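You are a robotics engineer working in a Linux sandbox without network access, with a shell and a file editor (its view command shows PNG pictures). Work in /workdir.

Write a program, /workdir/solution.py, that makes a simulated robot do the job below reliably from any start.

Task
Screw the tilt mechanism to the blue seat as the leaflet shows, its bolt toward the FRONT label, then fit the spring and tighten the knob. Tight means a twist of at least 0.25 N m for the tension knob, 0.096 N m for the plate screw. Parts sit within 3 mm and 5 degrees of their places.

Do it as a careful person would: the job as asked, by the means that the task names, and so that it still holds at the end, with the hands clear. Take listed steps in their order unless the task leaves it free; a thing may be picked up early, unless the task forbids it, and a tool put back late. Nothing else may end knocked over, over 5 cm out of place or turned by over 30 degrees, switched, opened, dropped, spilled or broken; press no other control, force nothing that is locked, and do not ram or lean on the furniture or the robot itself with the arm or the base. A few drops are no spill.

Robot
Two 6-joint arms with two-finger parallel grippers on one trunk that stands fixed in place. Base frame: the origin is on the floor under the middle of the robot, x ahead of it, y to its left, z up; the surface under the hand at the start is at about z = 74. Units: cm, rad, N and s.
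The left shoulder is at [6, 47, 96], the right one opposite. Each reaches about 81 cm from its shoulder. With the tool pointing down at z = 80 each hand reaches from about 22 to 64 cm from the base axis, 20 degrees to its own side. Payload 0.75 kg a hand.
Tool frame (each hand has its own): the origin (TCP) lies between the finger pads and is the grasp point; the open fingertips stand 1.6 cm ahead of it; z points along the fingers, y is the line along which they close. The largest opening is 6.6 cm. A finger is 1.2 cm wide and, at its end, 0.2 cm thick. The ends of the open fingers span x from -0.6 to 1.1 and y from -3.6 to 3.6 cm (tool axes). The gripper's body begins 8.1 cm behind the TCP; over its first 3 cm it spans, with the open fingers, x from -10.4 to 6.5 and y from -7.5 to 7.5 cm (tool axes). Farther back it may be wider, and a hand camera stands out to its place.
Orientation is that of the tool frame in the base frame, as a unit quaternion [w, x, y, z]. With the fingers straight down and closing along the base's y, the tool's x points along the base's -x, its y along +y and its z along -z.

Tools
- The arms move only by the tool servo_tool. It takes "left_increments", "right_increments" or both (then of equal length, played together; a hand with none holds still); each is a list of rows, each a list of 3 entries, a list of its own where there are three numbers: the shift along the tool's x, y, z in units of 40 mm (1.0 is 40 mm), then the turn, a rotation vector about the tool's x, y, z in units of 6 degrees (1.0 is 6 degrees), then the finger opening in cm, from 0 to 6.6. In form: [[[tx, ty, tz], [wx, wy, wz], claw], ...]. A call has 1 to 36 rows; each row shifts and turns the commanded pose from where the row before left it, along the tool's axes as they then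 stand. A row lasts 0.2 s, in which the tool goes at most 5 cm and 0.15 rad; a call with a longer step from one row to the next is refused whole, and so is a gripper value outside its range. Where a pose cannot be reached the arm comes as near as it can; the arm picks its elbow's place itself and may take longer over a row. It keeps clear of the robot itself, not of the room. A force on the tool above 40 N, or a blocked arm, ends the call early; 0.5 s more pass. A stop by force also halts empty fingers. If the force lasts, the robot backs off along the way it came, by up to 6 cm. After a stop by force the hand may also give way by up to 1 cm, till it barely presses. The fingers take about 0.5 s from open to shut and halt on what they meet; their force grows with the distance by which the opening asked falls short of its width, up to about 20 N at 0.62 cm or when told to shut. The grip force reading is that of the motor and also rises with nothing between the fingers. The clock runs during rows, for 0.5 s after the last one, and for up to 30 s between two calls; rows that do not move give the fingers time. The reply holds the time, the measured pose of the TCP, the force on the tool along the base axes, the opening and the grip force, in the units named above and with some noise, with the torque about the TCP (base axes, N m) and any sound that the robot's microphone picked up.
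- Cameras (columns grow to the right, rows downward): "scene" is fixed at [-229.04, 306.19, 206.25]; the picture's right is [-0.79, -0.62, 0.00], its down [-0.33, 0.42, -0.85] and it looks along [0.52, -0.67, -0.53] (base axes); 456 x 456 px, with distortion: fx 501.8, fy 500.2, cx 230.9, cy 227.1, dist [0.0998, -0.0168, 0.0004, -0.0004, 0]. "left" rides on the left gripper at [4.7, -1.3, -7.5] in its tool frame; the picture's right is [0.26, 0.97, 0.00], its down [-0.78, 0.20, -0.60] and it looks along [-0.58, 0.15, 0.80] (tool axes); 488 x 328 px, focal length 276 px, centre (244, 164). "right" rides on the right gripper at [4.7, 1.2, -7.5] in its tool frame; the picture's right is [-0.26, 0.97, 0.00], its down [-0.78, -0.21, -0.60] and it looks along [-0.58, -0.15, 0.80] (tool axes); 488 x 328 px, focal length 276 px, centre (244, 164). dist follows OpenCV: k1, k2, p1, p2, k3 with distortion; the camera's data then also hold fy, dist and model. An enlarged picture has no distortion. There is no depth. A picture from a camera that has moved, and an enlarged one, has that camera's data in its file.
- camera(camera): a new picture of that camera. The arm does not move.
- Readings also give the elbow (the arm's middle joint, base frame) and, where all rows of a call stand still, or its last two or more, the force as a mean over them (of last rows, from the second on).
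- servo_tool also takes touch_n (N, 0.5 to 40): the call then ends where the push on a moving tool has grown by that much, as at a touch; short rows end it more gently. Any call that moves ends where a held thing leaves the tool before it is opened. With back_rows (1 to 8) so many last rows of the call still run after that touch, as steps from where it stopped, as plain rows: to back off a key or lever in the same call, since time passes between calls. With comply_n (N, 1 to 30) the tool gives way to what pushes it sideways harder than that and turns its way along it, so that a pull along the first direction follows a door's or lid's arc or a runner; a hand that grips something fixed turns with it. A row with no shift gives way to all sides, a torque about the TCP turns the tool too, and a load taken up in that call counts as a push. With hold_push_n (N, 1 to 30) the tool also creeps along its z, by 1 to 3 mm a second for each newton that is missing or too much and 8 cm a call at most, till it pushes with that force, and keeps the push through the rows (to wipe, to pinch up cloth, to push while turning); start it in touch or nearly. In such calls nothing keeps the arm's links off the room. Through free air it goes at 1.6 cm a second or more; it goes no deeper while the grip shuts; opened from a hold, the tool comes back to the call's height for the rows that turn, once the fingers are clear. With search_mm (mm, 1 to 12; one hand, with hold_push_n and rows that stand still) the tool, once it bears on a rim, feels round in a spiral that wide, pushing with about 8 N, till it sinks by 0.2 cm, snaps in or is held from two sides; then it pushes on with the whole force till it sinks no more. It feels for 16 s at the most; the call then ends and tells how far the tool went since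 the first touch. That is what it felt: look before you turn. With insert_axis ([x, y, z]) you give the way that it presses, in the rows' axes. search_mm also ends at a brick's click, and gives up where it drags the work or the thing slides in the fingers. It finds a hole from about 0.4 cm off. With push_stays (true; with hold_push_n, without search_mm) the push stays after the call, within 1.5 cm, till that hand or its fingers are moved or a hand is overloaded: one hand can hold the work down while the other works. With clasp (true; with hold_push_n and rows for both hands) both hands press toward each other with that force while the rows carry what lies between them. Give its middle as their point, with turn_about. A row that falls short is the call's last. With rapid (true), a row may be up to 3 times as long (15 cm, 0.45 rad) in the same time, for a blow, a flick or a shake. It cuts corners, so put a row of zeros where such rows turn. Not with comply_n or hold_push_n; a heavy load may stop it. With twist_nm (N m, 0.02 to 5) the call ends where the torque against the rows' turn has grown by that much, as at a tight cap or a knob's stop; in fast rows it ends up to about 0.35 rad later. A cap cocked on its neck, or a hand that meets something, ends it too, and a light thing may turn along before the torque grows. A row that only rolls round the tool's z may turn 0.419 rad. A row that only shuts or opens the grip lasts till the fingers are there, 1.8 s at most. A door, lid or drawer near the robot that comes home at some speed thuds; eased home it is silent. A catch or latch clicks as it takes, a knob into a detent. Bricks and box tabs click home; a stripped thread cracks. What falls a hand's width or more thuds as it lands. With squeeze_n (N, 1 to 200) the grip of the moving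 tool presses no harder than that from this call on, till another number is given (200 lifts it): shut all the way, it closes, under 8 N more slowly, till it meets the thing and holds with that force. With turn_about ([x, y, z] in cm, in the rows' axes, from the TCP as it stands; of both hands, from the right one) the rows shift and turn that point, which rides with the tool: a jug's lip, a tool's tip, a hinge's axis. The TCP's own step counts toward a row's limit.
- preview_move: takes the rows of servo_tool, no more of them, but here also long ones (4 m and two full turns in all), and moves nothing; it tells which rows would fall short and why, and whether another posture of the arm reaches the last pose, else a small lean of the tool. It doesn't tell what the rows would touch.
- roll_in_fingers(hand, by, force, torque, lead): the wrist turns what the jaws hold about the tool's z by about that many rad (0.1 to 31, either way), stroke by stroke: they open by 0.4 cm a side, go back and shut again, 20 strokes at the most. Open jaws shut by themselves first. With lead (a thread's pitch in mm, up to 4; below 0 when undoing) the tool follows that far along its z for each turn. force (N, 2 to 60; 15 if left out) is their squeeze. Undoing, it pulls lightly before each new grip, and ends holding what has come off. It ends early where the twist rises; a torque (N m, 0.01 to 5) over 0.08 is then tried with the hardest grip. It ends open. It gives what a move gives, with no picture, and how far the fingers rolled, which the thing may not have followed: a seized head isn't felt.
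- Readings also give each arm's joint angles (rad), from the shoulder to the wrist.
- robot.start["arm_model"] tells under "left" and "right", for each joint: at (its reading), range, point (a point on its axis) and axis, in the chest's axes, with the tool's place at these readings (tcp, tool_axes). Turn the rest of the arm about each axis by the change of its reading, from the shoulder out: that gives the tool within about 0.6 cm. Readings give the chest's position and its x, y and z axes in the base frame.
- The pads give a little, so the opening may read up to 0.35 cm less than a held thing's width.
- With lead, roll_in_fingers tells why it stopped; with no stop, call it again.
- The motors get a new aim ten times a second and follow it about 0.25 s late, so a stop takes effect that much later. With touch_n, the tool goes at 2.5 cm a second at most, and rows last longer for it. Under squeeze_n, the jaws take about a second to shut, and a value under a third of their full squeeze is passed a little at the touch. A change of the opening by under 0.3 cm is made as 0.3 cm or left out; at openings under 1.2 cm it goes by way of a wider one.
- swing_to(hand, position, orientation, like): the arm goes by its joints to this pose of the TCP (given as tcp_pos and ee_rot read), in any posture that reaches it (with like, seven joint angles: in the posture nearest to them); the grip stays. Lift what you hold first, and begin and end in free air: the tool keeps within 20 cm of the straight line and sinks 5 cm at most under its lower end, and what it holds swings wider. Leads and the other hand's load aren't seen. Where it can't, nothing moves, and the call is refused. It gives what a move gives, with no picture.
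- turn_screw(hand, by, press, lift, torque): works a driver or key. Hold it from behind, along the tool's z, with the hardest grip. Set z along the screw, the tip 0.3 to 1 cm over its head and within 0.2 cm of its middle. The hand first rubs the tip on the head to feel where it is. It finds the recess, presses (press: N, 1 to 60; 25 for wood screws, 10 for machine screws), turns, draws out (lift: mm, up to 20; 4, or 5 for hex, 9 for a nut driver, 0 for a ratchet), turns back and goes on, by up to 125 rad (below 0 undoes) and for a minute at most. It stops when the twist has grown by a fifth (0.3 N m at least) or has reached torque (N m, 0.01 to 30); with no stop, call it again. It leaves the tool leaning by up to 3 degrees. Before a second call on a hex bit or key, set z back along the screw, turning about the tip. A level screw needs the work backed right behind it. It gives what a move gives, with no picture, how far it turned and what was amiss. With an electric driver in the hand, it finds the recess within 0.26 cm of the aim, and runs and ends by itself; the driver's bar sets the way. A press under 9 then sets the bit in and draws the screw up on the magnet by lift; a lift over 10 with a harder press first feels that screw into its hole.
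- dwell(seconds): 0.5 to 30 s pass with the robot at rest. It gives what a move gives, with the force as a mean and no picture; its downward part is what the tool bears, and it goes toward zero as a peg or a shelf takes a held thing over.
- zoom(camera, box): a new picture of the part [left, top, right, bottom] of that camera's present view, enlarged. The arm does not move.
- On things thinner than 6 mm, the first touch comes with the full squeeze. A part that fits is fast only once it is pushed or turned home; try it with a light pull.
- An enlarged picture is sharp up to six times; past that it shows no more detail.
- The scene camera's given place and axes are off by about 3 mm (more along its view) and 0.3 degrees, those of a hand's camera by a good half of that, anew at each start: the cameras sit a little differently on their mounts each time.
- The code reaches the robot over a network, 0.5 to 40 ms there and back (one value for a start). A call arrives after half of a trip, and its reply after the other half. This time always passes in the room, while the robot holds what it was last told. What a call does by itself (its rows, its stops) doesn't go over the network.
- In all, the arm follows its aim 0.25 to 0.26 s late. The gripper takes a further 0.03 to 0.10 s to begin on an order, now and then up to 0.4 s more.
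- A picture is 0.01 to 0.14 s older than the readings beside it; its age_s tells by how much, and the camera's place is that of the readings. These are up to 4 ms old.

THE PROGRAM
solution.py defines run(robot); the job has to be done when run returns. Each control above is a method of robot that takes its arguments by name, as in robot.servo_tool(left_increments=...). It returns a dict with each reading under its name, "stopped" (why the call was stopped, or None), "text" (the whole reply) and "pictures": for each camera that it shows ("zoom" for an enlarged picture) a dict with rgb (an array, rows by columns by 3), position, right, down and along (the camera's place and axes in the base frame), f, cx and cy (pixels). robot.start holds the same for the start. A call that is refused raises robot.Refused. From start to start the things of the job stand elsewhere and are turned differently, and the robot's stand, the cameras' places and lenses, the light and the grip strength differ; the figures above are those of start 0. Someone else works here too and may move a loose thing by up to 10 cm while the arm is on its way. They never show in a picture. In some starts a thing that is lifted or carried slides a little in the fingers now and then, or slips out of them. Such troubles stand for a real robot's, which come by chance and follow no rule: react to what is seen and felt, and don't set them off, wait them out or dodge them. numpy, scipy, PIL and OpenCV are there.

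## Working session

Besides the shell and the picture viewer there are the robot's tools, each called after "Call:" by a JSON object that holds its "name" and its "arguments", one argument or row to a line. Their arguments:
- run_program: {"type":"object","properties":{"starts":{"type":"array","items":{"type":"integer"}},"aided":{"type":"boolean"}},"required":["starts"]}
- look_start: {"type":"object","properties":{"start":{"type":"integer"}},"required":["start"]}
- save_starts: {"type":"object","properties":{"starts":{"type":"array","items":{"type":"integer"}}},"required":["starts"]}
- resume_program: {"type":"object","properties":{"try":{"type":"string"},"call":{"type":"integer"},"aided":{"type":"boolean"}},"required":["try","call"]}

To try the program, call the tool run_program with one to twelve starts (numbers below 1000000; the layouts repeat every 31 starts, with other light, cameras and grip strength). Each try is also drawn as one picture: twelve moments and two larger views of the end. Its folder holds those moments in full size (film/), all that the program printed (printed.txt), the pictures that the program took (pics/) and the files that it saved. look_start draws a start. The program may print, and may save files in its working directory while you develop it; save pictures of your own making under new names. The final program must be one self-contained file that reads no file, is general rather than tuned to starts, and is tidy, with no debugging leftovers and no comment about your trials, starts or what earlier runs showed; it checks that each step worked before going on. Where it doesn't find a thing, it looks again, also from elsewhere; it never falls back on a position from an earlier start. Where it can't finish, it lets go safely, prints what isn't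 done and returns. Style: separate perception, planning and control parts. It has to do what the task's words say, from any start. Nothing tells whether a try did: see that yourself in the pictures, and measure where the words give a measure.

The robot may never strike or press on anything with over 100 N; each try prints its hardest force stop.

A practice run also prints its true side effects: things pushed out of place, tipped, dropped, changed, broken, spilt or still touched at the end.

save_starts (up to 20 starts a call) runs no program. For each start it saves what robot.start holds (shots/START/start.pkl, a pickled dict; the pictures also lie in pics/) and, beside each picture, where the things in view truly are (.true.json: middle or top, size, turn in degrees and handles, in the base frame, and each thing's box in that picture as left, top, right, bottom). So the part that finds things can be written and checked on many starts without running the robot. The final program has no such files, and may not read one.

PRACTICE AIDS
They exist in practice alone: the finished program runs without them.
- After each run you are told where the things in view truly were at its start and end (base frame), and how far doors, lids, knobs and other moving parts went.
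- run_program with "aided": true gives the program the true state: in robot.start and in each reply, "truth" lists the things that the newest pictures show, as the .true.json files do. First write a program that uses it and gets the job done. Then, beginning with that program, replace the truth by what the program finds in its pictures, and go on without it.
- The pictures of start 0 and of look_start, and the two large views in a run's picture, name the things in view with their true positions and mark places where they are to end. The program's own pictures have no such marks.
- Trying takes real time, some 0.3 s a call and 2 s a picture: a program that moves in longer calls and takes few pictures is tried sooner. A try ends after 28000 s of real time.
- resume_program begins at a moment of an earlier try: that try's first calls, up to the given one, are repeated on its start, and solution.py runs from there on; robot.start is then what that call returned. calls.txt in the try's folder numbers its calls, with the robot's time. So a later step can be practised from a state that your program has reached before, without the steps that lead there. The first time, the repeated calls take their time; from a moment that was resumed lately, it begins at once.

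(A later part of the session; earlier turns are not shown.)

```bash
cd /workdir && cat src/50_control.py
```

```text
# ======================================================================================
# Control
# ======================================================================================

class Dropped(Failure):
    """What a hand held has left it."""


class Bumped(Failure):
    """A move was ended by something in its way."""


class Tight(Failure):
    """A turn was ended by the twist against it."""


class NoPath(Failure):
    """No free way leads to a posture."""


class Link:
    """The connection to the robot; keeps the newest readings."""

    def __init__(self, robot):
        self.robot = robot
        self.reading = robot.start
        self.at_rest = True
        self.clicks = 0

    def call(self, tool, **arguments):
        reply = getattr(self.robot, tool)(**arguments)
        self.clicks += "heard: click" in reply["text"]
        if "left_tcp_pos" in reply:
            self.reading = reply
            self.at_rest = tool == "dwell"
        return reply


class Hand:
    """Moves one arm, making up for the sag and the friction of its soft joints."""

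    OPEN = 6.6
    STIFFNESS = np.array([70.0, 270.0, 200.0, 55.0, 150.0, 30.0]) * 100   # N cm per rad
    SAG = np.array([0.0, 3.1, 2.5, 11.0, 7.0, 0.0]) / 1000                # rad per N m of the arm's weight
    FRICTION = np.array([2.8, 2.3, 2.0, 2.5, 3.3, 2.8]) / 1000            # rad by which a moving joint trails
    GRIND = np.array([0.0, 1.7, 1.8, 8.0, 1.5, 0.0]) / 1000               # more of that per N m that it bears

    def __init__(self, link, name, obstacles):
        self.link = link
        self.name = name
        self.arm = Arm(name, link.robot.start)
        self.body = Body(self.arm)
        self.planner = Planner(self.body, obstacles)
        self.opening = self.OPEN
        self.bias = np.zeros(6)
        self._joints = None, None
        self.lag = np.zeros(6)
        self.pivot = None
        self.command = self.origin = self.q

    # ---- readings

    @property
    def q(self):
        if self._joints[0] is not self.link.reading:
            self._joints = self.link.reading, self.arm.joints_of(self.link.reading)
        return self._joints[1]

    @property
    def pose(self):
        return self.arm.tool(self.q)

    @property
    def gap(self):
        return self.link.reading[self.name + "_finger_gap"]

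    def cover(self):
        """Centres and radii of spheres that cover the arm and its gripper."""
        centres, radii = self.body.spheres(self.q, load=False)
        return centres[0], radii

    def rest(self, seconds=0.5):
        """Stands still; gives the mean force on the tool."""
        reply = self._check(self.link.call("dwell", seconds=seconds))
        return np.array(reply.get(self.name + "_mean force", reply[self.name + "_force"]))

    # ---- single calls

    def _check(self, reply):
        if why := reply["stopped"]:
            self.command = self.q
            kind = Dropped if "left the tool" in why else Tight if "torque grew" in why else Bumped
            raise kind(f"{self.name} hand: {why}")
        return reply

    def aim(self, command, splits=3):
        """Sends the joints straight to a command."""
        pose = self.arm.chain(command)[0]
        try:
            reply = self.link.call("swing_to", hand=self.name, position=pose.p.tolist(),
                                   orientation=np.roll(Rotation.from_matrix(pose.R).as_quat(), 1).tolist(),
                                   like=np.insert(command, 2, 0.0).tolist())
        except self.link.robot.Refused:
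            if not splits or self.planner.distance(command, self.command) < 4:
                return self.lead([self.command, command])
            self.aim((self.command + command) / 2, splits - 1)
            return self.aim(command, splits - 1)
        self.command = np.array(command)
        return self._check(reply)

    def play(self, rows, **options):
        for i in range(0, len(rows), 36):
            reply = self._check(self.link.call("servo_tool", **{self.name + "_increments": rows[i:i + 36]}, **options))
        return reply

    def grip(self, opening, rows=3, **options):
        """Opens or shuts the fingers; gives the gap."""
        self.opening = opening
        self.play([[[0, 0, 0], [0, 0, 0], opening]] * rows, **options)
        self.body.opening = self.gap
        return self.gap

    def picture(self, around=None, span=None):
        """A picture of this hand's camera; with a point and a span (cm), enlarged to show that much round it."""
        if not self.link.at_rest:
            self.rest()
        view = View(self.arm, self.q, self.gap)
        zoom = 1.0 if around is None else min(6.0, SIZE[1] * view.grain(around) / span)
        if zoom < 1.2:
            reply = self.link.call("camera", camera=self.name)
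        else:
            corner = np.clip(view.project(around) - SIZE / zoom / 2, 0, SIZE - SIZE / zoom)
            reply = self.link.call("zoom", camera=self.name, box=[*corner.tolist(), *(corner + SIZE / zoom).tolist()])
        return View(self.arm, self.q, self.gap, next(iter(reply["pictures"].values())), self.planner.other.cover())

    # ---- moves

    def offset(self, q, sense, point=(0.0, 0.0, 0.0), push=(0.0, 0.0, 0.0)):
        """By how much to overshoot a posture when the joints move in a sense and a point of the tool pushes."""
        own = self.arm.weight(q)
        extra = (self.arm.jacobian(q)[2] * self.body.weight + self.arm.jacobian(q, point)[:3].T @ push)
        friction = self.FRICTION + self.GRIND * np.abs(own - extra / 100)
        return self.bias - self.SAG * own + extra / self.STIFFNESS + sense * friction

    def move(self, q):
        """A straight joint move."""
        self.origin = self.q
        self.aim(q + self.offset(q, np.clip((q - self.q) / 0.003, -1, 1)))

    def lead(self, commands, pace=0.12, **options):
        """Sends the joints through close-set commands, the first being the present one; pace is a row's turn."""
        poses, rows = [self.arm.chain(q)[0] for q in commands], []
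        for i, (a, b) in enumerate(zip(poses, poses[1:])):
            ease = 2 if i in (0, len(poses) - 2) else 1
            parts = ease * math.ceil(max(norm(b.p - a.p) / 3, norm(log_rot(a.R.T @ b.R)) / pace, 0.1))
            for k in range(parts):
                step = a.toward(b, k / parts).inverse() @ a.toward(b, (k + 1) / parts)
                rows.append([(step.p / 4).tolist(), (log_rot(step.R) / deg(6)).tolist(), self.opening])
        self.command = commands[-1]
        self.play(rows, **options)

    def follow(self, path, pace=0.12, **options):
        """Goes smoothly through close-set postures, the first being the present one."""
        commands = [b + self.offset(b, np.clip((b - a) / 0.002, -1, 1)) for a, b in zip(path, path[1:])]
        self.lead([self.command] + commands, pace, **options)

    def route(self, goal, ignore):
        """A free path to a posture, and if it keeps the hand's tilt: it should with a load, must with a heavy one."""
        steady, heavy = len(self.body.load) > 0, self.body.weight > 5
        path = self.planner.route(self.q, goal, steady, ignore, 2000 if heavy else 120 if steady else 500)
        if path is None and steady and not heavy:
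            steady, path = False, self.planner.route(self.q, goal, False, ignore, 3000)
        if path is None:
            raise NoPath(f"no free path for the {self.name} hand")
        dbg('travel', steady, [self.arm.tool(q).p.round() for q in path]) if len(self.body.load) else 0
        return path, steady

    def swing(self, path):
        """Goes along a path by straight joint moves; tells if the shoulder kept up."""
        for a, b in zip(path, path[1:]):
            for q in self.planner.strides(a, b):
                self.move(q)
                if self.q[1] > q[1] + 0.035:
                    dbg('SHOULDER', self.q, q, self.body.moment(self.q))
                    self.body.weaken(self.q)
                    self.relax()
                    return False
        return True

    def travel(self, goal, ignore=()):
        """Goes to a posture by a planned path."""
        self.bias *= 0.5
        for _ in range(4):
            path, steady = self.route(goal, ignore)
            if steady:
                for a, b in zip(path, path[1:]):
                    self.follow(self.planner.leg(a, b, steady))
            if steady or self.swing(path):
                return
        raise NoPath(f"the {self.name} shoulder does not lift its load")

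    def visit(self, goal):
        """Tries to travel to a posture that is not essential; after a bump the arm goes back. Tells if it got there."""
        try:
            self.travel(goal)
        except NoPath:
            return False
        except Bumped:
            self.move(self.origin)
            return False
        return True

    def posture(self, pose, swivel=False):
        """The posture for a pose close by. An overloaded shoulder stays if the held thing may pivot instead."""
        if self.pivot is not None and self.body.overloaded(self.q)[0] and pose.p[2] > self.pose.p[2] - 2:
            return self.arm.without_shoulder(self.q, pose, self.pivot, swivel)
        q = self.arm.solve(pose, self.q, 0.0)
        if q is None or np.abs(q - self.q).max() > 1.0:
            raise Failure(f"the {self.name} hand cannot reach {pose.p.round(1)} from where it is")
        return q

    def rate(self, goal, way):
        """How the joints turn for each cm that the tool comes along a way up to a pose."""
        return (self.posture(goal) - self.posture(goal.shifted(-0.1 * way))) / 0.1

    def slide(self, goal, step=1.5):
        """Goes to a pose along a straight line."""
        path = self.planner.line(self.q, goal, step)
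        if path is None:
            raise Failure(f"the {self.name} hand cannot reach {goal.p.round(1)} in a straight line")
        self.follow(path)

    def approach(self, goal, point=(0.0, 0.0, 0.0), way=-UP, within=0.04, tries=8):
        """Comes up to a pose along a way, again and again, until a point of the tool lands true."""
        rate = self.rate(goal, way)
        sense = np.where(rate < 0, -1.0, 1.0)
        for attempt in range(tries):
            q = self.posture(goal)
            back = q - sense * np.clip(np.abs(rate), 0.012, 0.1)
            self.aim(back + self.offset(back, -sense))
            self.aim(q + self.offset(q, sense))
            self.bias += (q - self.q) / (attempt + 1.2)
            miss = self.pose(point) - goal(point)
            aside = norm(miss - way * (miss @ way))
            if aside < within * (1 + 0.1 * attempt) and abs(miss @ way) < 0.15:
                break
        self.lag = self.command - q
        return aside

    def advance(self, goal, point=(0.0, 0.0, 0.0), press=0.0):
        """Goes on after an approach, with the joints trailing as they did there. A point may press down (N)."""
        q = self.posture(goal)
        self.aim(q + self.lag - press * self.arm.jacobian(q, point)[2] / self.STIFFNESS)
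        return (self.pose(point) - goal(point))[2]

    def step(self, goal, way=-UP):
        """A short move along a way."""
        q = self.posture(goal)
        self.aim(q + self.offset(q, np.clip(self.rate(goal, way) / 0.002, -1, 1)))

    def rise(self, *heights, way=UP):
        """Goes straight up, or along another way, to these distances from where it is, step by step."""
        begin = self.pose
        for height in heights:
            self.step(begin.shifted(height * way), way)

    def shove(self, point, way, distance, back):
        """Pushes what a point of the tool meets close by over a distance, then backs off. Gives how far that went.

        The arm is a soft spring: it is wound up in steps no longer than what is left to go, so nothing overshoots.
        """
        begin, J = self.pose, self.arm.jacobian(self.q, point)
        give = way @ J[:3] @ (J[:3].T @ way / self.STIFFNESS)
        sense = np.clip(np.linalg.solve(J, np.r_[way, 0, 0, 0]) / 0.002, -1, 1)
        wound = gone = moved = 0.0
        touch = None
        while moved < distance - 0.03 and wound / give < 15 and (touch is not None or gone < 2.2):
            step = float(np.clip(0.7 * (distance - moved), 0.07, 0.6)) if wound / give > 2 else min(0.25, 2 * give)
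            q = self.posture(begin.shifted((gone + step) * way))
            self.aim(q + self.offset(q, sense, point, wound / give * way))
            went = (self.pose(point) - begin(point)) @ way - gone
            gone, wound = gone + went, wound + step - went
            touch = None if wound < max(0.7 * give, 0.14) else gone if touch is None else touch
            moved = 0.0 if touch is None or wound / give < 2 else gone - touch - 0.04
            dbg('      shove F %.1f step %.2f went %.3f moved %.2f' % (wound / give, step, went, moved), (self.pose(point) - begin(point) - gone * way).round(2))
        self.step(begin.shifted(gone * way), -way)
        self.step(begin.shifted((gone - back) * way), -way)
        return moved

    def relax(self):
        """Stops pushing on whatever the hand touches."""
        self.aim(self.q + self.offset(self.q, np.zeros(6)))

    def hold(self, spheres, frame, weight=0.0, pivots=False):
        """Notes that the hand holds a thing that lies at a frame, and if it may pivot about that frame's origin."""
        self.pivot = self.pose.inverse()(frame.p) if pivots else None
        spheres = np.array(spheres, float)
        self.body.load = np.c_[(self.pose.inverse() @ frame)(spheres[:, :3]), spheres[:, 3]]
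        self.body.weight = weight

    def pick_up(self, kind, place, grip):
        """Grips a round thing and lifts it a little. Gives its pose in the tool's frame, or None if it stays."""
        way, point = unit(grip.pose.p - self.arm.tool(grip.before).p), grip.pose.inverse()(place.p)
        self.grip(grip.opening)
        self.travel(grip.before)
        if kind.NEAR < 1:
            self.approach(grip.pose.shifted(-kind.NEAR * way), point, way)
            self.advance(grip.pose)
        else:
            self.approach(grip.pose.shifted(-kind.NEAR * way), way=way, within=0.08, tries=3)
            self.slide(grip.pose, 0.8)
        gap, out = self.grip(0.0), UP if place.R[2, 2] > 0.5 else -way
        dbg('gap', gap, self.pose(point) - place.p, grip.style, grip.pose.R[:, 2])
        if not (kind.WIDTHS[0] < gap < kind.WIDTHS[1] if grip.style else gap > 0.5 * kind.WIDTHS[0]):
            self.planner.shun(self.q)
            return self.let_go(kind, out)
        seen, meant = (pose.inverse()(place.p) for pose in (self.pose, grip.pose))
        held = Pose([seen[0], meant[1], seen[2]], grip.pose.R.T @ place.R)
        self.hold(kind.SPHERES, self.pose @ held)
        self.planner.obstacles.pop(kind.NAME, None)
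        begin = self.pose.p
        self.rise(0.4, 0.9, 1.5, way=out)
        if (self.pose.p - begin) @ out < 0.6:   # it sticks
            dbg('STICKS', self.pose.p - begin)
            self.relax()
            self.planner.shun(self.q)
            return self.let_go(kind, out)
        self.rise(2.15, way=out)
        return held

    def let_go(self, kind, way=UP):
        """Opens the fingers and goes up, clear of the thing."""
        if kind.NEAR < 1:
            self.release(max(kind.OPENING, self.gap + 0.6))
            self.rise(0.4, 0.9, 1.5, 3.5, way=way)
        else:
            self.relax()
            self.release(kind.OPENING)
            self.slide(self.pose.shifted(6.5 * way))

    def withdraw(self):
        """Opens the fingers wide and goes back along them."""
        self.release(self.OPEN)
        self.slide(self.pose.shifted(-6 * self.pose.R[:, 2]))

    def release(self, opening):
        self.body.load, self.body.weight, self.pivot = np.zeros((0, 4)), 0.0, None
        self.grip(opening)
```

```bash
cd /workdir && sed -n 1,60p src/60_task.py && sed -n 300,400p src/64_driver.py && sed -n 125,150p src/63_screws.py && cat t110.py && cat dev/e44.py && cat mk.sh final.sh
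```

```text
# ======================================================================================
# The job
# ======================================================================================

class Bench:
    """The two hands, what is known of the things, and the ways to look at them."""

    MIDDLE = np.array([50.0, 2.0, Seat.TOP])
    UNSEEN = ("unseen on the left", "unseen on the right")

    def __init__(self, robot):
        self.link = Link(robot)
        self.obstacles = {
            "table": [Box([12, -300, 0], [300, 300, TABLE])],
            "wall": [Box([-50, -300, 0], [300, -61, 300])],
            "seat": [Box([18, -25, TABLE], [85, 30, Seat.TOP])],
            "leaflet": [Box([62, -40, TABLE], [300, 40, 103])],
            "unseen on the left": [Box([25, 18, TABLE], [90, 62, 86])],
            "unseen on the right": [Box([15, -52, TABLE], [90, -12, 80]), Box([40, -52, TABLE], [90, -20, 98])]}
        self.left, self.right = (Hand(self.link, name, self.obstacles) for name in ("left", "right"))
        self.left.planner.other, self.right.planner.other = self.right, self.left
        self.starts = {hand: hand.q for hand in (self.right, self.left)}
        self.seat = None
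        self.places = {}
        self.heads = [None] * 4
        self.lost = None   # where the thing that is being fitted was last, if it is to be looked for

    def other(self, hand):
        return hand.planner.other

    def nearer(self, point):
        return min((self.right, self.left), key=lambda hand: norm(point - hand.arm.shoulder) - 12 * hand.arm.side)

    def after_drop(self):
        """Notes where a hand has lost its load, and takes that hand up."""
        hand = max((self.left, self.right), key=lambda hand: len(hand.body.load))
        self.lost = hand.pose.p
        hand.release(hand.gap)
        hand.rise(1.0, 4.0)

    def ground(self, point):
        """The point below or above another on which a small thing would come to lie."""
        level = TABLE
        boxes = [box for name in ("seat", ScrewBlock.NAME, ToolBlock.NAME) for box in self.obstacles.get(name, [])[:1]]
        for box in boxes + self.obstacles.get(Mechanism.NAME, [])[1:2]:
            if box.distance(np.r_[point[:2], box.centre[2]]) < 0:
                level = max(level, box.centre[2] + box.half[2])
        if Mechanism.NAME in self.obstacles:
            rim = self.places[Mechanism](Mechanism.RIM.points)
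            if cv2.pointPolygonTest(np.float32(rim[:, :2]), (float(point[0]), float(point[1])), False) > 0:
                level = max(level, rim[0, 2])
        return np.r_[point[:2], level]

    def stand_down(self):
        """Lowers what the hands still hold onto whatever is below, lets go, and takes both hands clear."""
        for hand in (self.left, self.right):
            if len(hand.body.load):
                centres, radii = hand.pose(hand.body.load[:, :3]), hand.body.load[:, 3]
                height = min(centre[2] - radius - self.ground(centre)[2] for centre, radius in zip(centres, radii))
                return self.stands()
            hand.rise(0.5, 1.5, 3.0)
        raise Failure("the electric screwdriver could not be put back")

    def drive_all(self):
        """Drives the screws, first those of the hand that has the driver. Gives one that did not go home, else None."""
        for hand in (self.hand, self.bench.other(self.hand)):
            for k in self.share(hand, [k for k in range(4) if not self.driven[k]]):
                if self.hand is not hand:
                    self.hand_over()
                self.driven[k] = self.drive(k)
                if not self.driven[k]:
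                    return k
        return None

    def stands_proud(self, k):
        """Whether a screw's head is seen to stand above the plate."""
        spot = np.r_[self.bench.heads[k][:2], Screw.SEATED]
        hand = self.bench.nearer(spot)
        self.bench.park(self.bench.other(hand))
        views = [hand.picture(spot, 3.5) for _ in self.bench.watch(
            hand, spot + grid([-1, 1], [-1, 1], 0.3), (15, 28), (deg(12), deg(40)), 3, 3)]
        level = find_head_level(views, spot) if len(views) > 1 else None
        return level is not None and level > Screw.SEATED + 0.35

    def run(self):
        bench, self.hand, loose = self.bench, None, None
        for _ in range(5):
            try:
                self.take()
                if self.reversed:
                    self.set_way()
                loose = self.drive_all()
                if self.put_back():
                    break
            except Dropped:
                bench.after_drop()
                self.hand = None
                dbg('TROUBLE', bench.lost)
            except Failure:
                if self.hand is not None:
                    self.put_back()
                raise
        else:
            raise Failure("the electric screwdriver does not stay in the hand or in its hole")
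        if loose is not None:
            bench.lost, bench.heads[loose] = bench.heads[loose], None
            raise Failure("a screw could not be driven home")
        for k in (*self.share(bench.right, range(4)), *self.share(bench.left, range(4))):
            self.driven[k] = not self.stands_proud(k)
        if not all(self.driven):
            raise Failure("a screw stands proud of the plate")

    def share(self, hand, screws):
        """Of some screws, those for a hand: all if the right one reaches them, else those nearer to its shoulder."""
        bench = self.bench
        far = {arm: [norm((head - arm.arm.shoulder)[:2]) for head in bench.heads] for arm in (bench.left, bench.right)}
        by_right = [max(far[bench.right]) < self.REACH or a < b for a, b in zip(far[bench.right], far[bench.left])]
        return sorted((k for k in screws if by_right[k] == (hand is bench.right)), key=far[hand].__getitem__)

    def put_aside(self, hand, held, grip):
        """Stands the held screw on a free spot of the seat, to be taken anew."""
        places = [Pose(spot - Screw.TIP) for spot in self.bench.seat(Seat.FREE)]
        options = [(place, other) for place in places
                   for other in hand.planner.grips(Screw, place, 3.5, styles=[grip.style])]
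        if not options:
            raise Failure("a screw does not go into its hole")
        return self.salvage.set_down(hand, Screw, held, *min(options, key=lambda option: option[1].cost))

    def fell_in(self):
        """Whether the lost screw is seen to stand in a hole close by; it is noted there then."""
        bench, spot = self.bench, self.bench.lost
        for k in range(4):
            if self.heads[k] is None and norm((self.head_at(k) - spot)[:2]) < 6:
                self.heads[k] = self.standing(bench.nearer(spot), k)
                if self.heads[k] is not None:
                    bench.lost = None
                    return True
        return False

    def retrieve(self, free):
        """Looks for the lost screw in the holes close by, else wherever it lies, and takes it to a free hole."""
        bench, spot = self.bench, self.bench.lost
        slots = bench.places[ScrewBlock](ScrewBlock.HEADS)
        if self.fell_in():
exec(open('dev/off.py').read())
import sys,re
np.set_printoptions(precision=2,suppress=True)
dbg=lambda *a: None
run='runs/'+sys.argv[1]
L=pickle.load(open(run+'/log.pkl','rb')); J=restore(_RB(L[-1][2] if 'left_tcp_pos' in L[-1][2] else L[0][2]),open(run+'/knob.ck','rb').read())
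B=J.B; hand,stroke=B.plan_strokes(); A=hand.arm; goal=A.tool(stroke[0]).p
ids=[i for i,(n,kw,o) in enumerate(L) if 'twist_nm' in kw and L[i-1][0]=='servo_tool' and 'twist_nm' not in L[i-1][1]]
P=lambda i:A.tool(A.joints_of(L[i][2]))
out=[]
for i in ids:
    j=i
    while 'twist_nm' in L[j+1][1] or L[j+1][0]=='swing_to': j+=1
    a,b=P(i-1),P(j); R=(b.R@a.R.T)[:2,:2]
    if R[0,0]<0.77: out.append(np.linalg.solve(np.eye(2)-R,(b.p-goal)[:2]-R@(a.p-goal)[:2]))
out=np.array(out); print(run,len(stroke),len(out),*out[::max(1,len(out)//8)],out[-1], [l for l in open(run+'/o.txt') if ' knob 0' in l][-1][-28:].strip())
def stages(rb,J):
    B=J.__dict__.setdefault('B',BoltStep(J)); S=J.__dict__.setdefault('S',ScrewStep(J)); D=J.__dict__.setdefault('D',DriverStep(J))
    return (('cal',lambda:print(J.calibrate().round(2),J.seat.p)),('mech',MechanismStep(J).run),('right',J.survey_tools),('screws',S.run),('driver',lambda:(J.__dict__.get('again') and S.run(),J.__dict__.update(again=1)),D.run),('spring',lambda:B.fit(Spring)),('knob',lambda:B.fit(Knob)),('tight',B.tighten))
def upto(rb,J,last=None):
    import builtins
    done=J.__dict__.setdefault('done',[])
    for name,*fs in stages(rb,J):
        if name not in done:
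            for k in range(3):
                try:
                    for f in fs: f()
                    break
                except Exception as e:
                    print('STEPFAIL',traceback.format_exc()); builtins.print(name,repr(e)[:200]); J.stand_down()
            else: return
            done.append(name); ckpt(rb,J,name)
        if name==last: return
def body(rb,J):
    upto(rb,J); J.finish()
def run(robot): guarded(robot,body)
# emulated slips: SLIP(hand) tells whether this carry is to be dropped
SLIP=lambda hand: False
RNG=np.random.default_rng(1)
_travel,_play=Hand.travel,Hand.play
def travel(s,goal,ignore=()):
    s.slip_at=None
    if len(s.body.load) and SLIP(s): s.slip_at=RNG.uniform(0.05,0.95)*norm(s.arm.tool(goal).p-s.pose.p); s.slip_from=s.pose.p
    _travel(s,goal,ignore)
    if s.slip_at is not None: s.slip_at=0; s.play([[[0,0,0],[0,0,0],0.0]])
def play(s,rows,**o):
    if getattr(s,'slip_at',None) is None: return _play(s,rows,**o)
    P=s.pose
    for n,r in enumerate(rows):
        P=P@Pose(np.array(r[0])*4,exp_rot(np.array(r[1])*deg(6)))
        if norm(P.p-s.slip_from)>=s.slip_at:
            s.slip_at=None; g=max(s.gap+0.35,1.25); z=[[0,0,0],[0,0,0],g]
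            _play(s,rows[:n]+[[r[0],r[1],g] for r in (rows[n:]+[z]*3)[:3]]+[z]*2); s.command=s.q; s.grip(0.0); s.rest(1.0)
            print('SLIPPED at',s.pose.p.round(1),s.gap,[(t['name'][:12],t['centre'],t.get('tilt')) for t in truth(s.link.reading,'') if norm((t['centre']-s.pose.p)[:2])<12 and 'seat' not in t['name'] and 'mech' not in t['name']])
            raise Dropped('emulated')
    return _play(s,rows,**o)
Hand.travel,Hand.play=travel,play
#!/bin/bash
cd /workdir; cat src/[1-6]*.py dev/rec2.py "$@" > solution.py
#!/bin/bash
cd /workdir; cat src/[1-7]*.py | grep -v '^ *dbg(\|# dbg$' > solution.py; python -m pyflakes solution.py 2>/dev/null; python -c "import ast;ast.parse(open('solution.py').read())"; wc -l solution.py
```

```bash
cd /workdir && cat dev/rec2.py && ls -t dev | head -12 && ls runs/*/knob.ck | wc -l && for r in $(ls -t runs/*/knob.ck | head -60); do d=$(dirname $r); echo $d; done | tr '\n' ' '
```

```text
import pickle,time
np.set_printoptions(precision=3, suppress=True, linewidth=170)
class Rec:
    def __init__(s, robot):
        s.base = 0; s._r = robot; s.start = robot.start; s.Refused = robot.Refused; s.log = [('start', {}, robot.start)]; s.t0=time.time()
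    def __getattr__(s, name):
        def f(**kw):
            try: o = getattr(s._r, name)(**kw)
            except s.Refused as e:
                print('REFUSED',name,str(e)[:150]); raise
            s.log.append((name, kw, o)); return o
        return f
    def save(s): pickle.dump(s.log, open('log.pkl', 'wb')); print('real %.0f s, %d calls'%(time.time()-s.t0,len(s.log)))
CAL={4:{'left': [0.01401, -0.00215, -0.00964, -0.04375, -0.00688, -0.02042, -0.00768, -0.11561, -0.05139, 0.00386, 0.00635, 0.0669, 0.04458, 0.06517, -0.00172, 0.00097, 1e-05], 'right': [0.00781, 0.00171, -0.00201, -0.02454, -0.01719, -0.00305, -0.00291, 0.1145, -0.04471, -0.00158, -0.00147, 0.16434, 0.15966, 0.01816, -0.00291, -0.00055, -0.00013]},
8:{'left': [-0.00342, 0.00643, 0.00664, -0.00038, -0.01755, 0.06659, -0.00189, 0.03259, 0.06862, -0.0007, -0.0085, -0.04134, -0.15075, 0.11043, -0.00192, 0.0006, -7e-05], 'right': [-0.00108, 0.00014, 0.00035, 0.01371, -0.02479, 0.0022, -0.00523, -0.03483, -0.03796, 0.00101, -0.00035, 0.22588, 0.05596, -0.46636, 0.00058, 0.00087, 1e-05]}}
def truth(o,name): return [t for t in o.get('truth',[]) if name in t['name']]
def notes(o): return [l[:150] for l in o['text'].split('\n') if not any(l.startswith(k) for k in ('t:','left_','right_','chest','head pan','left joints','right joints','stops so far','stopped in'))]
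def tr(o,*names):
    for t in o.get('truth',[]):
        if any(n in t['name'] for n in names): print('     ',t['name'][:22],t['centre'],'yaw',t.get('yaw'),'tilt',t.get('tilt'),t.get('now',''))
def sayt(rb,H,tip=(0,0,0),tag=''):
    o=H.link.reading; P=H.pose
    print('#%d'%(len(rb.log)-1),'t%.1f'%o['t'],tag,H.name[0],P(tip).round(2),'F',o.get(H.name+'_mean force',o[H.name+'_force']),'T',o[H.name+'_torque'],'gap',H.gap,o['stopped'] or '',notes(o) or '')
import io,base64,zlib
def ckpt(rb,J,name):
    J.link.call('dwell',seconds=0.5)
    class P(pickle.Pickler):
        def persistent_id(s,o):
            if o is rb: return 'robot'
            if o is J.link.reading: return 'reading'
            if isinstance(o,type) and globals().get(o.__name__) is o and o.__module__==Pose.__module__: return o.__name__
            if isinstance(o,View): return 'None'
    for h in (J.left,J.right): h._joints=None,None
    b=io.BytesIO(); P(b).dump(J); n=len(rb.log)-1+rb.base
    pickle.dump((n,b.getvalue()),open(name+'.ck','wb')); print('checkpoint',name,'call',n,'t',J.link.reading['t'],'cpu %.0f'%time.process_time())
def restore(rb,blob=None):
    n,b=pickle.loads(blob or zlib.decompress(base64.b64decode(CKPT if not isinstance(CKPT,dict) else CKPT[min(CKPT,key=lambda t:abs(t-rb.start["t"]))])))
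    class U(pickle.Unpickler):
        def persistent_load(s,k): return rb if k=='robot' else rb.start if k=='reading' else None if k=='None' else globals()[k]
    rb.base=n; J=U(io.BytesIO(b)).load()
    for h in (J.left,J.right): h.body.__dict__.setdefault('weight',0.0)
    J.set_seat(J.seat); J.__dict__.setdefault('heads',[None]*4)
    return J
import traceback
def guarded(robot,body):
    rb=Rec(robot); import builtins; f=open('o.txt','w')
    globals()['print']=lambda *a: builtins.print('#%d'%(len(rb.log)-1+rb.base),*a,file=f,flush=True)
    try: body(rb,restore(rb) if 'CKPT' in globals() else Bench(rb))
    except Exception as e:
        print(traceback.format_exc()); builtins.print(repr(e)[:300])
    finally: rb.save(); f.close()
_restore=restore
def restore(rb,blob=None):
    J=_restore(rb,blob); J.obstacles['wall']=[Box([-50,-300,0],[300,-61,300])]
    for h in (J.left,J.right): h.__dict__.setdefault('lag',np.zeros(6)); h.__dict__.setdefault('origin',h.command); h.__dict__.setdefault('pivot',None); J.link.__dict__.setdefault('clicks',0)
    return J
def dbg(*a): print(*a)
Box.corner=0.0
Planner.shunned=np.zeros((0,6))
Bench.lost=None
Bench.starts={}
ScrewStep.drift=np.zeros((4,3))
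Body.strength=1025.0
ScrewStep.stuck=np.zeros(4)
e54.py
e53.py
e52.py
rec2.py
e44.py
e51.py
e50.py
e49.py
e48.py
e47.py
e46.py
e45.py
69
runs/112_start211 runs/112_start218 runs/112_start203 runs/112_start188 runs/112_start194 runs/112_start205 runs/112_start189 runs/112_start215 runs/112_start191 runs/112_start209 runs/112_start196 runs/111_start184 runs/111_start174 runs/111_start160 runs/111_start159 runs/111_start162 runs/110_start156 runs/109_start156 runs/109_start153 runs/109_start149 runs/109_start155 runs/109_start151 runs/109_start152 runs/109_start154 runs/109_start147 runs/109_start148 runs/109_start150 runs/109_start145 runs/109_start146 runs/108_start143 runs/107_start133 runs/107_start139 runs/107_start141 runs/107_start142 runs/107_start140 runs/107_start136 runs/107_start134 runs/107_start137 runs/107_start144 runs/107_start135 runs/107_start138 runs/103_start126 runs/101_start127 runs/101_start125 runs/101_start128 runs/101_start124 runs/101_start129 runs/101_start132 runs/098_start118 runs/098_start111 runs/098_start122 runs/098_start114 runs/098_start113 runs/098_start117 runs/098_start123 runs/098_start110 runs/098_start120 runs/098_start121 runs/098_start119 runs/098_start116 
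```

```bash
cd /workdir && grep -n "def stroke" -A32 src/40_planning.py; cat $(ls -t dev/e*.py | head -3)
```

```text
324:    def stroke(self, point, ignore=()):
325-        """Postures 5 degrees apart for the longest clockwise turn of the tool about the vertical through a point."""
326-        best, bearing = (0.0, []), self.arm.bearing(point)
327-        for lean in (0, 20, 30, 40, 48, 55, 62):
328-            run = []
329-            for azimuth in range(160, -161, -5):
330-                pose = Pose(point, leaning(bearing + deg(azimuth), deg(lean)))
331-                found = [q for q in self.arm.postures(pose, 0.08) if q[4] > 0.15 and q[2] > 0.5
332-                         and self.clearance([q], ignore)[0] > 1.2 and self.line(q, pose.shifted(5.5 * UP))]
333-                run = run + found if run and found and np.abs(found[0] - run[-1]).max() < 0.5 else found
334-                best = max(best, (len(run) * (1 - lean / 250), run), key=lambda option: option[0])
335-        return best[1]
336-
337-    def stands(self, pose, way, back, ignore=(), margin=0.5):
338-        """How the hand can come up to a pose along a way: (strain, posture, posture back cm before) for each."""
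339-        found = []
340-        for q in self.arm.postures(pose, 0.04):
341-            path = self.line(q, pose.shifted(-back * np.asarray(way))) if q[2] > 0.42 and abs(q[4]) > 0.12 else None
342-            if path is not None and path[-1][2] > 0.3 and self.clearance(path, ignore, tips=False).min() > margin:
343-                found.append((max(self.strain(path[0]), self.strain(path[-1])), q, path[-1]))
344-        return sorted(found, key=lambda stand: stand[0])
def stages(rb,J):
    B=J.__dict__.setdefault('B',BoltStep(J)); S=J.__dict__.setdefault('S',ScrewStep(J)); D=J.__dict__.setdefault('D',DriverStep(J))
    return (('cal',lambda:print(J.calibrate().round(2),J.seat.p)),('mech',MechanismStep(J).run),('right',J.survey_tools),('screws',S.run),('driver',lambda:(J.__dict__.get('again') and S.run(),J.__dict__.update(again=1)),D.run),('spring',lambda:B.fit(Spring)),('knob',lambda:B.fit(Knob)),('tight',B.tighten))
def upto(rb,J,last=None):
    import builtins
    done=J.__dict__.setdefault('done',[])
    for name,*fs in stages(rb,J):
        if name not in done:
            for k in range(3):
                try:
                    for f in fs: f()
                    break
                except Exception as e:
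                    print('STEPFAIL',traceback.format_exc()); builtins.print(name,repr(e)[:200]); J.stand_down()
            else: return
            done.append(name); ckpt(rb,J,name)
        if name==last: return
def body(rb,J):
    upto(rb,J); J.finish()
def run(robot): guarded(robot,body)
# emulated slips: SLIP(hand) tells whether this carry is to be dropped
SLIP=lambda hand: False
RNG=np.random.default_rng(1)
_travel,_play=Hand.travel,Hand.play
def travel(s,goal,ignore=()):
    s.slip_at=None
    if len(s.body.load) and SLIP(s): s.slip_at=RNG.uniform(0.05,0.95)*norm(s.arm.tool(goal).p-s.pose.p); s.slip_from=s.pose.p
    _travel(s,goal,ignore)
    if s.slip_at is not None: s.slip_at=0; s.play([[[0,0,0],[0,0,0],0.0]])
def play(s,rows,**o):
    if getattr(s,'slip_at',None) is None: return _play(s,rows,**o)
    P=s.pose
    for n,r in enumerate(rows):
        P=P@Pose(np.array(r[0])*4,exp_rot(np.array(r[1])*deg(6)))
        if norm(P.p-s.slip_from)>=s.slip_at:
            s.slip_at=None; g=max(s.gap+0.35,1.25); z=[[0,0,0],[0,0,0],g]
            _play(s,rows[:n]+[[r[0],r[1],g] for r in (rows[n:]+[z]*3)[:3]]+[z]*2); s.command=s.q; s.grip(0.0); s.rest(1.0)
            print('SLIPPED at',s.pose.p.round(1),s.gap,[(t['name'][:12],t['centre'],t.get('tilt')) for t in truth(s.link.reading,'') if norm((t['centre']-s.pose.p)[:2])<12 and 'seat' not in t['name'] and 'mech' not in t['name']])
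            raise Dropped('emulated')
    return _play(s,rows,**o)
Hand.travel,Hand.play=travel,play
def body(rb,J):
    import builtins
    H=int(abs(rb.start['left_tcp_pos'][0]*100+rb.start['right_tcp_pos'][1]*100+rb.start['right_force'][0]*10)+0.5)
    mode=H%2; builtins.print('mode',mode); print('MODE',mode); R=np.random.default_rng(H); N={'knob':0,'find':0}
    bput,sfind=BoltStep.put,Salvage.find
    def bput2(s,hand,kind,foot,grip):
        if kind is Knob and mode and not N['knob']:
            N['knob']=1; s.bench.make_room(hand,grip.before); hand.travel(grip.before)
            s.lower(hand,kind,foot,grip.pose.R,[s.bolt+0.55*rot_z(R.uniform(0,6.3))[:,0]],1.3); print('EMU perch'); return hand.let_go(kind)
        return bput(s,hand,kind,foot,grip)
    def find2(s,*a,**k):
        if N['find']: raise Failure('no second long search in this trial')
        try: return sfind(s,*a,**k)
        except Failure: N['find']=1; raise
    BoltStep.put,Salvage.find=bput2,find2
    upto(rb,J); J.finish()
def stages(rb,J):
    B=J.__dict__.setdefault('B',BoltStep(J)); S=J.__dict__.setdefault('S',ScrewStep(J)); D=J.__dict__.setdefault('D',DriverStep(J))
    return (('cal',lambda:print(J.calibrate().round(2),J.seat.p)),('mech',MechanismStep(J).run),('right',J.survey_tools),('screws',S.run),('driver',lambda:(J.__dict__.get('again') and S.run(),J.__dict__.update(again=1)),D.run),('spring',lambda:B.fit(Spring)),('knob',lambda:B.fit(Knob)),('tight',B.tighten))
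def upto(rb,J,last=None):
    import builtins
    done=J.__dict__.setdefault('done',[])
    for name,*fs in stages(rb,J):
        if name not in done:
            for k in range(3):
                try:
                    for f in fs: f()
                    break
                except Exception as e:
                    print('STEPFAIL',traceback.format_exc()); builtins.print(name,repr(e)[:200]); J.stand_down()
            else: return
            done.append(name); ckpt(rb,J,name)
        if name==last: return
def body(rb,J):
    upto(rb,J); J.finish()
def run(robot): guarded(robot,body)
# emulated slips: SLIP(hand) tells whether this carry is to be dropped
SLIP=lambda hand: False
RNG=np.random.default_rng(1)
_travel,_play=Hand.travel,Hand.play
def travel(s,goal,ignore=()):
    s.slip_at=None
    if len(s.body.load) and SLIP(s): s.slip_at=RNG.uniform(0.05,0.95)*norm(s.arm.tool(goal).p-s.pose.p); s.slip_from=s.pose.p
    _travel(s,goal,ignore)
    if s.slip_at is not None: s.slip_at=0; s.play([[[0,0,0],[0,0,0],0.0]])
def play(s,rows,**o):
    if getattr(s,'slip_at',None) is None: return _play(s,rows,**o)
    P=s.pose
    for n,r in enumerate(rows):
        P=P@Pose(np.array(r[0])*4,exp_rot(np.array(r[1])*deg(6)))
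        if norm(P.p-s.slip_from)>=s.slip_at:
            s.slip_at=None; g=max(s.gap+0.35,1.25); z=[[0,0,0],[0,0,0],g]
            _play(s,rows[:n]+[[r[0],r[1],g] for r in (rows[n:]+[z]*3)[:3]]+[z]*2); s.command=s.q; s.grip(0.0); s.rest(1.0)
            print('SLIPPED at',s.pose.p.round(1),s.gap,[(t['name'][:12],t['centre'],t.get('tilt')) for t in truth(s.link.reading,'') if norm((t['centre']-s.pose.p)[:2])<12 and 'seat' not in t['name'] and 'mech' not in t['name']])
            raise Dropped('emulated')
    return _play(s,rows,**o)
Hand.travel,Hand.play=travel,play
def body(rb,J):
    import builtins
    H=int(abs(rb.start['left_tcp_pos'][0]*100+rb.start['right_tcp_pos'][1]*100+rb.start['right_force'][0]*10)+0.5)
    mode=H%3; builtins.print('mode',mode); print('MODE',mode); R=np.random.default_rng(H); N={'knob':0,'stuck':0,'put':0,'skip':0}; nput=int(R.integers(1,4))
    bput,pick,rise,sput=BoltStep.put,Hand.pick_up,Hand.rise,ScrewStep.put
    def bput2(s,hand,kind,foot,grip):
        if kind is Knob and mode and not N['knob']:
            N['knob']=1; s.bench.make_room(hand,grip.before); hand.travel(grip.before)
            s.lower(hand,kind,foot,grip.pose.R,[s.bolt+0.55*rot_z(R.uniform(0,6.3))[:,0]],1.3); print('EMU perch'); return hand.let_go(kind)
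        return bput(s,hand,kind,foot,grip)
    def pick2(s,kind,place,grip):
        if mode==1 and kind is Screw and s.name=='left' and place.R[2,2]>0.99 and N['stuck']<2: N['stuck']+=1; N['skip']=1; print('EMU stuck')
        return pick(s,kind,place,grip)
    def rise2(s,*a,**k):
        if N['skip']: N['skip']=0; return
        return rise(s,*a,**k)
    def sput2(s,hand,held,grip,k):
        ok=sput(s,hand,held,grip,k); N['put']+=1
        if mode==2 and N['put']==nput:
            print('EMU drag',nput); hand.slide(hand.pose.shifted(np.array([0.3,3.0,0])*R.choice([-1,1])),0.5); raise Bumped('emulated')
        return ok
    BoltStep.put,Hand.pick_up,Hand.rise,ScrewStep.put=bput2,pick2,rise2,sput2
    upto(rb,J); J.finish()
def stages(rb,J):
    B=J.__dict__.setdefault('B',BoltStep(J)); S=J.__dict__.setdefault('S',ScrewStep(J)); D=J.__dict__.setdefault('D',DriverStep(J))
    return (('cal',lambda:print(J.calibrate().round(2),J.seat.p)),('mech',MechanismStep(J).run),('right',J.survey_tools),('screws',S.run),('driver',lambda:(J.__dict__.get('again') and S.run(),J.__dict__.update(again=1)),D.run),('spring',lambda:B.fit(Spring)),('knob',lambda:B.fit(Knob)),('tight',B.tighten))
def upto(rb,J,last=None):
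    import builtins
    done=J.__dict__.setdefault('done',[])
    for name,*fs in stages(rb,J):
        if name not in done:
            for k in range(3):
                try:
                    for f in fs: f()
                    break
                except Exception as e:
                    print('STEPFAIL',traceback.format_exc()); builtins.print(name,repr(e)[:200]); J.stand_down()
            else: return
            done.append(name); ckpt(rb,J,name)
        if name==last: return
def body(rb,J):
    upto(rb,J); J.finish()
def run(robot): guarded(robot,body)
# emulated slips: SLIP(hand) tells whether this carry is to be dropped
SLIP=lambda hand: False
RNG=np.random.default_rng(1)
_travel,_play=Hand.travel,Hand.play
def travel(s,goal,ignore=()):
    s.slip_at=None
    if len(s.body.load) and SLIP(s): s.slip_at=RNG.uniform(0.05,0.95)*norm(s.arm.tool(goal).p-s.pose.p); s.slip_from=s.pose.p
    _travel(s,goal,ignore)
    if s.slip_at is not None: s.slip_at=0; s.play([[[0,0,0],[0,0,0],0.0]])
def play(s,rows,**o):
    if getattr(s,'slip_at',None) is None: return _play(s,rows,**o)
    P=s.pose
    for n,r in enumerate(rows):
        P=P@Pose(np.array(r[0])*4,exp_rot(np.array(r[1])*deg(6)))
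        if norm(P.p-s.slip_from)>=s.slip_at:
            s.slip_at=None; g=max(s.gap+0.35,1.25); z=[[0,0,0],[0,0,0],g]
            _play(s,rows[:n]+[[r[0],r[1],g] for r in (rows[n:]+[z]*3)[:3]]+[z]*2); s.command=s.q; s.grip(0.0); s.rest(1.0)
            print('SLIPPED at',s.pose.p.round(1),s.gap,[(t['name'][:12],t['centre'],t.get('tilt')) for t in truth(s.link.reading,'') if norm((t['centre']-s.pose.p)[:2])<12 and 'seat' not in t['name'] and 'mech' not in t['name']])
            raise Dropped('emulated')
    return _play(s,rows,**o)
Hand.travel,Hand.play=travel,play
def body(rb,J):
    J.right.command=J.right.q; J.right.body.opening=J.right.gap; J.obstacles.pop(Knob.NAME,None); J.lost=J.B.bolt
    upto(rb,J); J.finish()
```

```bash
cd /workdir && for r in 112_start211 112_start218 112_start189 112_start205 112_start215 109_start156 107_start143; do python t110.py $r 2>&1 | tail -1; grep "checkpoint knob" runs/$r/o.txt; done; ls *.sh *.py | grep -v '^t[0-9]' | tr '\n' ' '; cat dev/off.py; cat mkr.sh 2>/dev/null
```

```text
runs/112_start211 13 36 [ 0.06 -0.01] [-0.01  0.02] [-0.03 -0.01] [-0.04 -0.02] [-0.04 -0.01] [-0.03 -0.  ] [-0.07 -0.06] [-0.04 -0.03] [-0.09 -0.06] [-0.09 -0.07] 0.74 [-0.103 -0.072 -0.048]
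#1794 checkpoint knob call 1794 t 1861.5 cpu 204
runs/112_start218 13 36 [-0.05 -0.07] [0.1  0.01] [0.11 0.1 ] [0.18 0.18] [0.13 0.18] [0.22 0.22] [0.4  0.28] [0.38 0.33] [0.36 0.38] [0.39 0.5 ] ob 0.46 [0.341 0.362 0.023]
#1465 checkpoint knob call 1465 t 1539.0 cpu 98
runs/112_start189 13 37 [-0.04 -0.04] [ 0.01 -0.03] [ 0.05 -0.02] [ 0.06 -0.08] [ 0.06 -0.08] [ 0.05 -0.08] [ 0.04 -0.07] [ 0.04 -0.08] [ 0.05 -0.13] [ 0.03 -0.13] [ 0.03 -0.13] 0.45 [ 0.078 -0.099  0.007]
#1033 checkpoint knob call 1033 t 1129.9 cpu 75
runs/112_start205 13 36 [0.01 0.  ] [ 0.1  -0.03] [0.15 0.03] [0.19 0.06] [0.18 0.11] [0.19 0.09] [0.29 0.11] [0.28 0.15] [0.3  0.15] [0.28 0.15] ob 0.61 [0.177 0.153 0.011]
#1141 checkpoint knob call 1141 t 1222.6 cpu 77
runs/112_start215 13 36 [ 0.03 -0.03] [-0.11 -0.04] [-0.21 -0.08] [-0.16 -0.14] [-0.18 -0.17] [-0.18 -0.16] [-0.19 -0.17] [-0.17 -0.16] [-0.23 -0.19] [-0.22 -0.21] 0.59 [-0.225 -0.198 -0.005]
#1055 checkpoint knob call 1055 t 1125.1 cpu 73
runs/109_start156 13 36 [ 0.01 -0.11] [-0.    0.02] [0.23 0.08] [0.21 0.17] [0.37 0.29] [0.49 0.51] [0.62 0.59] [0.85 0.88] [1.02 1.  ] [1.05 1.06] ob 0.49 [0.704 1.014 0.054]
#1593 checkpoint knob call 1593 t 1699.2 cpu 179
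FileNotFoundError: [Errno 2] No such file or directory: 'runs/107_start143/knob.ck'
ck.sh dl.sh e1.py e2.py e3.py final.sh final_0915.py last.sh lg.py lint.py mk.sh mm.py mont.py ov.sh par.sh sh.sh solution.py tab.py tab2.py import glob,sys
for f_ in sorted(glob.glob('/workdir/src/[1-6]*.py')): exec(compile(open(f_).read(),f_,'exec'))
exec(open('/workdir/dev/rec2.py').read())
def load(run,cal=None):
    L=pickle.load(open(run+'/log.pkl','rb')); st=L[0][2]
    A={h:Arm(h,st) for h in ('left','right')}
    if cal:
        for h in A: A[h].calibrate(cal[h])
    last=st; out={}; prev=st
    for i,(n,kw,o) in enumerate(L):
        if 'left_tcp_pos' in o and n not in ('camera','zoom'): prev=last; last=o
        if n in('camera','zoom') and kw['camera']!='scene':
            h=kw['camera']; pic=list(o['pictures'].values())[0]
            v=View(A[h],A[h].joints_of(last),last[h+'_finger_gap'],pic); v.reply=o; v.last=last; v.prev=prev; v.i=i; v.pic=pic; out[i]=v
    return out,L,A
def tri(obs):
    A=np.zeros((3,3)); b=np.zeros(3)
    for v,uv in obs:
        d=unit(v.rays(uv)); M=np.eye(3)-np.outer(d,d); A+=M; b+=M@v.pose.p
    P=np.linalg.solve(A,b); return P,[round(norm(v.project(P)-uv),1) for v,uv in obs]
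def ortho(v,F,z,xr,yr,s=30):
    xs=np.arange(xr[0],xr[1],1/s); ys=np.arange(yr[1],yr[0],-1/s); X,Y=np.meshgrid(xs,ys)
    return v.sample(F(np.dstack([X,Y,np.full_like(X,z)])))[...,::-1].clip(0,255).astype('u1')
def tile(ims,cols,out='m1.png'):
    h=max(i.shape[0] for i in ims); w=max(i.shape[1] for i in ims)
    ims=[np.pad(i if i.ndim==3 else np.dstack([i]*3),((0,h-i.shape[0]+2),(0,w-i.shape[1]+2),(0,0))).clip(0,255).astype('u1') for i in ims]
    while len(ims)%cols: ims.append(np.zeros_like(ims[0]))
    cv2.imwrite(out,np.vstack([np.hstack(ims[i:i+cols]) for i in range(0,len(ims),cols)]))
def bgr(v): return np.ascontiguousarray(v.rgb[...,::-1]).astype('u1')
def gam(im,g=0.6): return (255*(np.clip(im,0,255)/255.)**g).astype('u1')
def loadcal(run):
    c=pickle.load(open(run+'/cal.pkl','rb')); V,L,A=load(run,c); return V,L,A,Pose(*c['seat']),c['n']

class _RB:
    def __init__(s,st): s.start=st; s.base=0; s.Refused=Exception
def loadck(run,name='cal',src=None):
    L=pickle.load(open(run+'/log.pkl','rb')); J=restore(_RB(L[-1][2] if 'left_tcp_pos' in L[-1][2] else L[0][2]),open((src or run)+'/'+name+'.ck','rb').read())
    A={'left':J.left.arm,'right':J.right.arm}; last=L[0][2]; V={}
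    base=0 if 'arm_model' in L[0][2] and L[0][2]['t']==0 else pickle.load(open((src or run)+'/'+name+'.ck','rb'))[0]
    for i,(n,kw,o) in enumerate(L):
        if 'left_tcp_pos' in o and n not in ('camera','zoom'): last=o
        if n in('camera','zoom') and kw['camera']!='scene':
            h=kw['camera']; oh='left' if h=='right' else 'right'; pic=list(o['pictures'].values())[0]
            b=Body(A[oh]); b.opening=last[oh+'_finger_gap']; c,r=b.spheres(A[oh].joints_of(last))
            v=View(A[h],A[h].joints_of(last),last[h+'_finger_gap'],pic,(c[0],r)); v.reply=o; v.last=last; v.i=i+base; V[i+base]=v
    return J,V,{i+base:l for i,l in enumerate(L)}
def draw(v,outlines,pose,s=2):
    im=cv2.resize(gam(bgr(v),0.7),None,fx=s,fy=s,interpolation=cv2.INTER_CUBIC)
    for o in outlines:
        p=o.at(pose,v.pose.p); sh=v.shows(p.points,3,0.25)
        for uv,k in zip(v.project(p.points),sh):
            if abs(uv).max()<2000: cv2.circle(im,tuple((uv*s).astype(int).tolist()),1,(0,255,0) if k else (0,0,255),-1)
    return im
```

```bash
cd /workdir && cat ck.sh && cat lint.py | head -40 && cat dev/ed.py
```

```text
#!/bin/bash
# ck.sh checkpointfile devfile
cd /workdir; cat src/[1-6]*.py dev/rec2.py $2 > solution.py
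python - "$1" >> solution.py <<'P'
import sys,base64,zlib,pickle
b=open(sys.argv[1],'rb').read(); print('CKPT=%r'%base64.b64encode(zlib.compress(b))); print('call',pickle.loads(b)[0],file=sys.stderr)
P
import ast,builtins,re,symtable,collections
src=open('solution.py').read(); tree=ast.parse(src)
top=symtable.symtable(src,'s','exec'); G={s.get_name() for s in top.get_symbols() if s.is_assigned() or s.is_imported() or s.is_namespace()}
def walk(t):
    for s in t.get_symbols():
        if s.is_global() and s.is_referenced() and s.get_name() not in G and not hasattr(builtins,s.get_name()): print('undefined',t.get_name(),s.get_name())
        if t.get_type()=='function' and s.is_local() and s.is_assigned() and not s.is_referenced() and s.get_name()!='_' and not any(s.get_name() in c.get_identifiers() for c in t.get_children()): print('unused local',t.get_name(),s.get_name())
        if t.get_type()=='function' and s.is_parameter() and not s.is_referenced() and s.get_name() not in('self','cls','.0') and not any(s.get_name() in c.get_identifiers() for c in t.get_children()): print('unused param',t.get_name(),s.get_name())
    for c in t.get_children(): walk(c)
walk(top)
words=collections.Counter(re.findall(r'[A-Za-z_]\w*',src))
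for n in ast.walk(tree):
    if isinstance(n,(ast.FunctionDef,ast.ClassDef)) and words[n.name]<2 and not n.name.startswith('__'): print('unused def',n.name)
for w,c in words.items():
    if c==1 and w.isupper() and len(w)>2: print('once',w)
for g in G:
    if words[g]<2: print('unused global',g)
for i,l in enumerate(src.split('\n'),1):
    if re.search(r'\b(trial|start \d|earlier run|debug|TODO|emul)',l,re.I): print(i,l)
print('--- ast')
for f in ast.walk(tree):
    if isinstance(f,ast.FunctionDef):
        loads={n.id for n in ast.walk(f) if isinstance(n,ast.Name) and isinstance(n.ctx,ast.Load)}
        stores={n.id for n in ast.walk(f) if isinstance(n,ast.Name) and isinstance(n.ctx,ast.Store)}|{a.arg for a in f.args.args}
        for n in stores-loads-{'_','self','cls'}: print(f.name,n)
attrs=collections.Counter(n.attr for n in ast.walk(tree) if isinstance(n,ast.Attribute) and isinstance(n.ctx,ast.Load))
for n in ast.walk(tree):
    if isinstance(n,ast.Attribute) and isinstance(n.ctx,ast.Store) and not attrs[n.attr]: print('attr never read',n.attr,n.lineno)
def sub(f,a,b,n=1):
    import glob
    f=glob.glob('/workdir/src/%s*.py'%f)[0] if len(f)==2 else f
    s=open(f).read(); assert a in s,(f,a); open(f,'w').write(s.replace(a,b,n))
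def cut(f,a,b,new=''):
    import glob
    f=glob.glob('/workdir/src/%s*.py'%f)[0] if len(f)==2 else f
    s=open(f).read(); i=s.index(a); j=s.index(b,i+1) if b else len(s); open(f,'w').write(s[:i]+new+s[j:])
```

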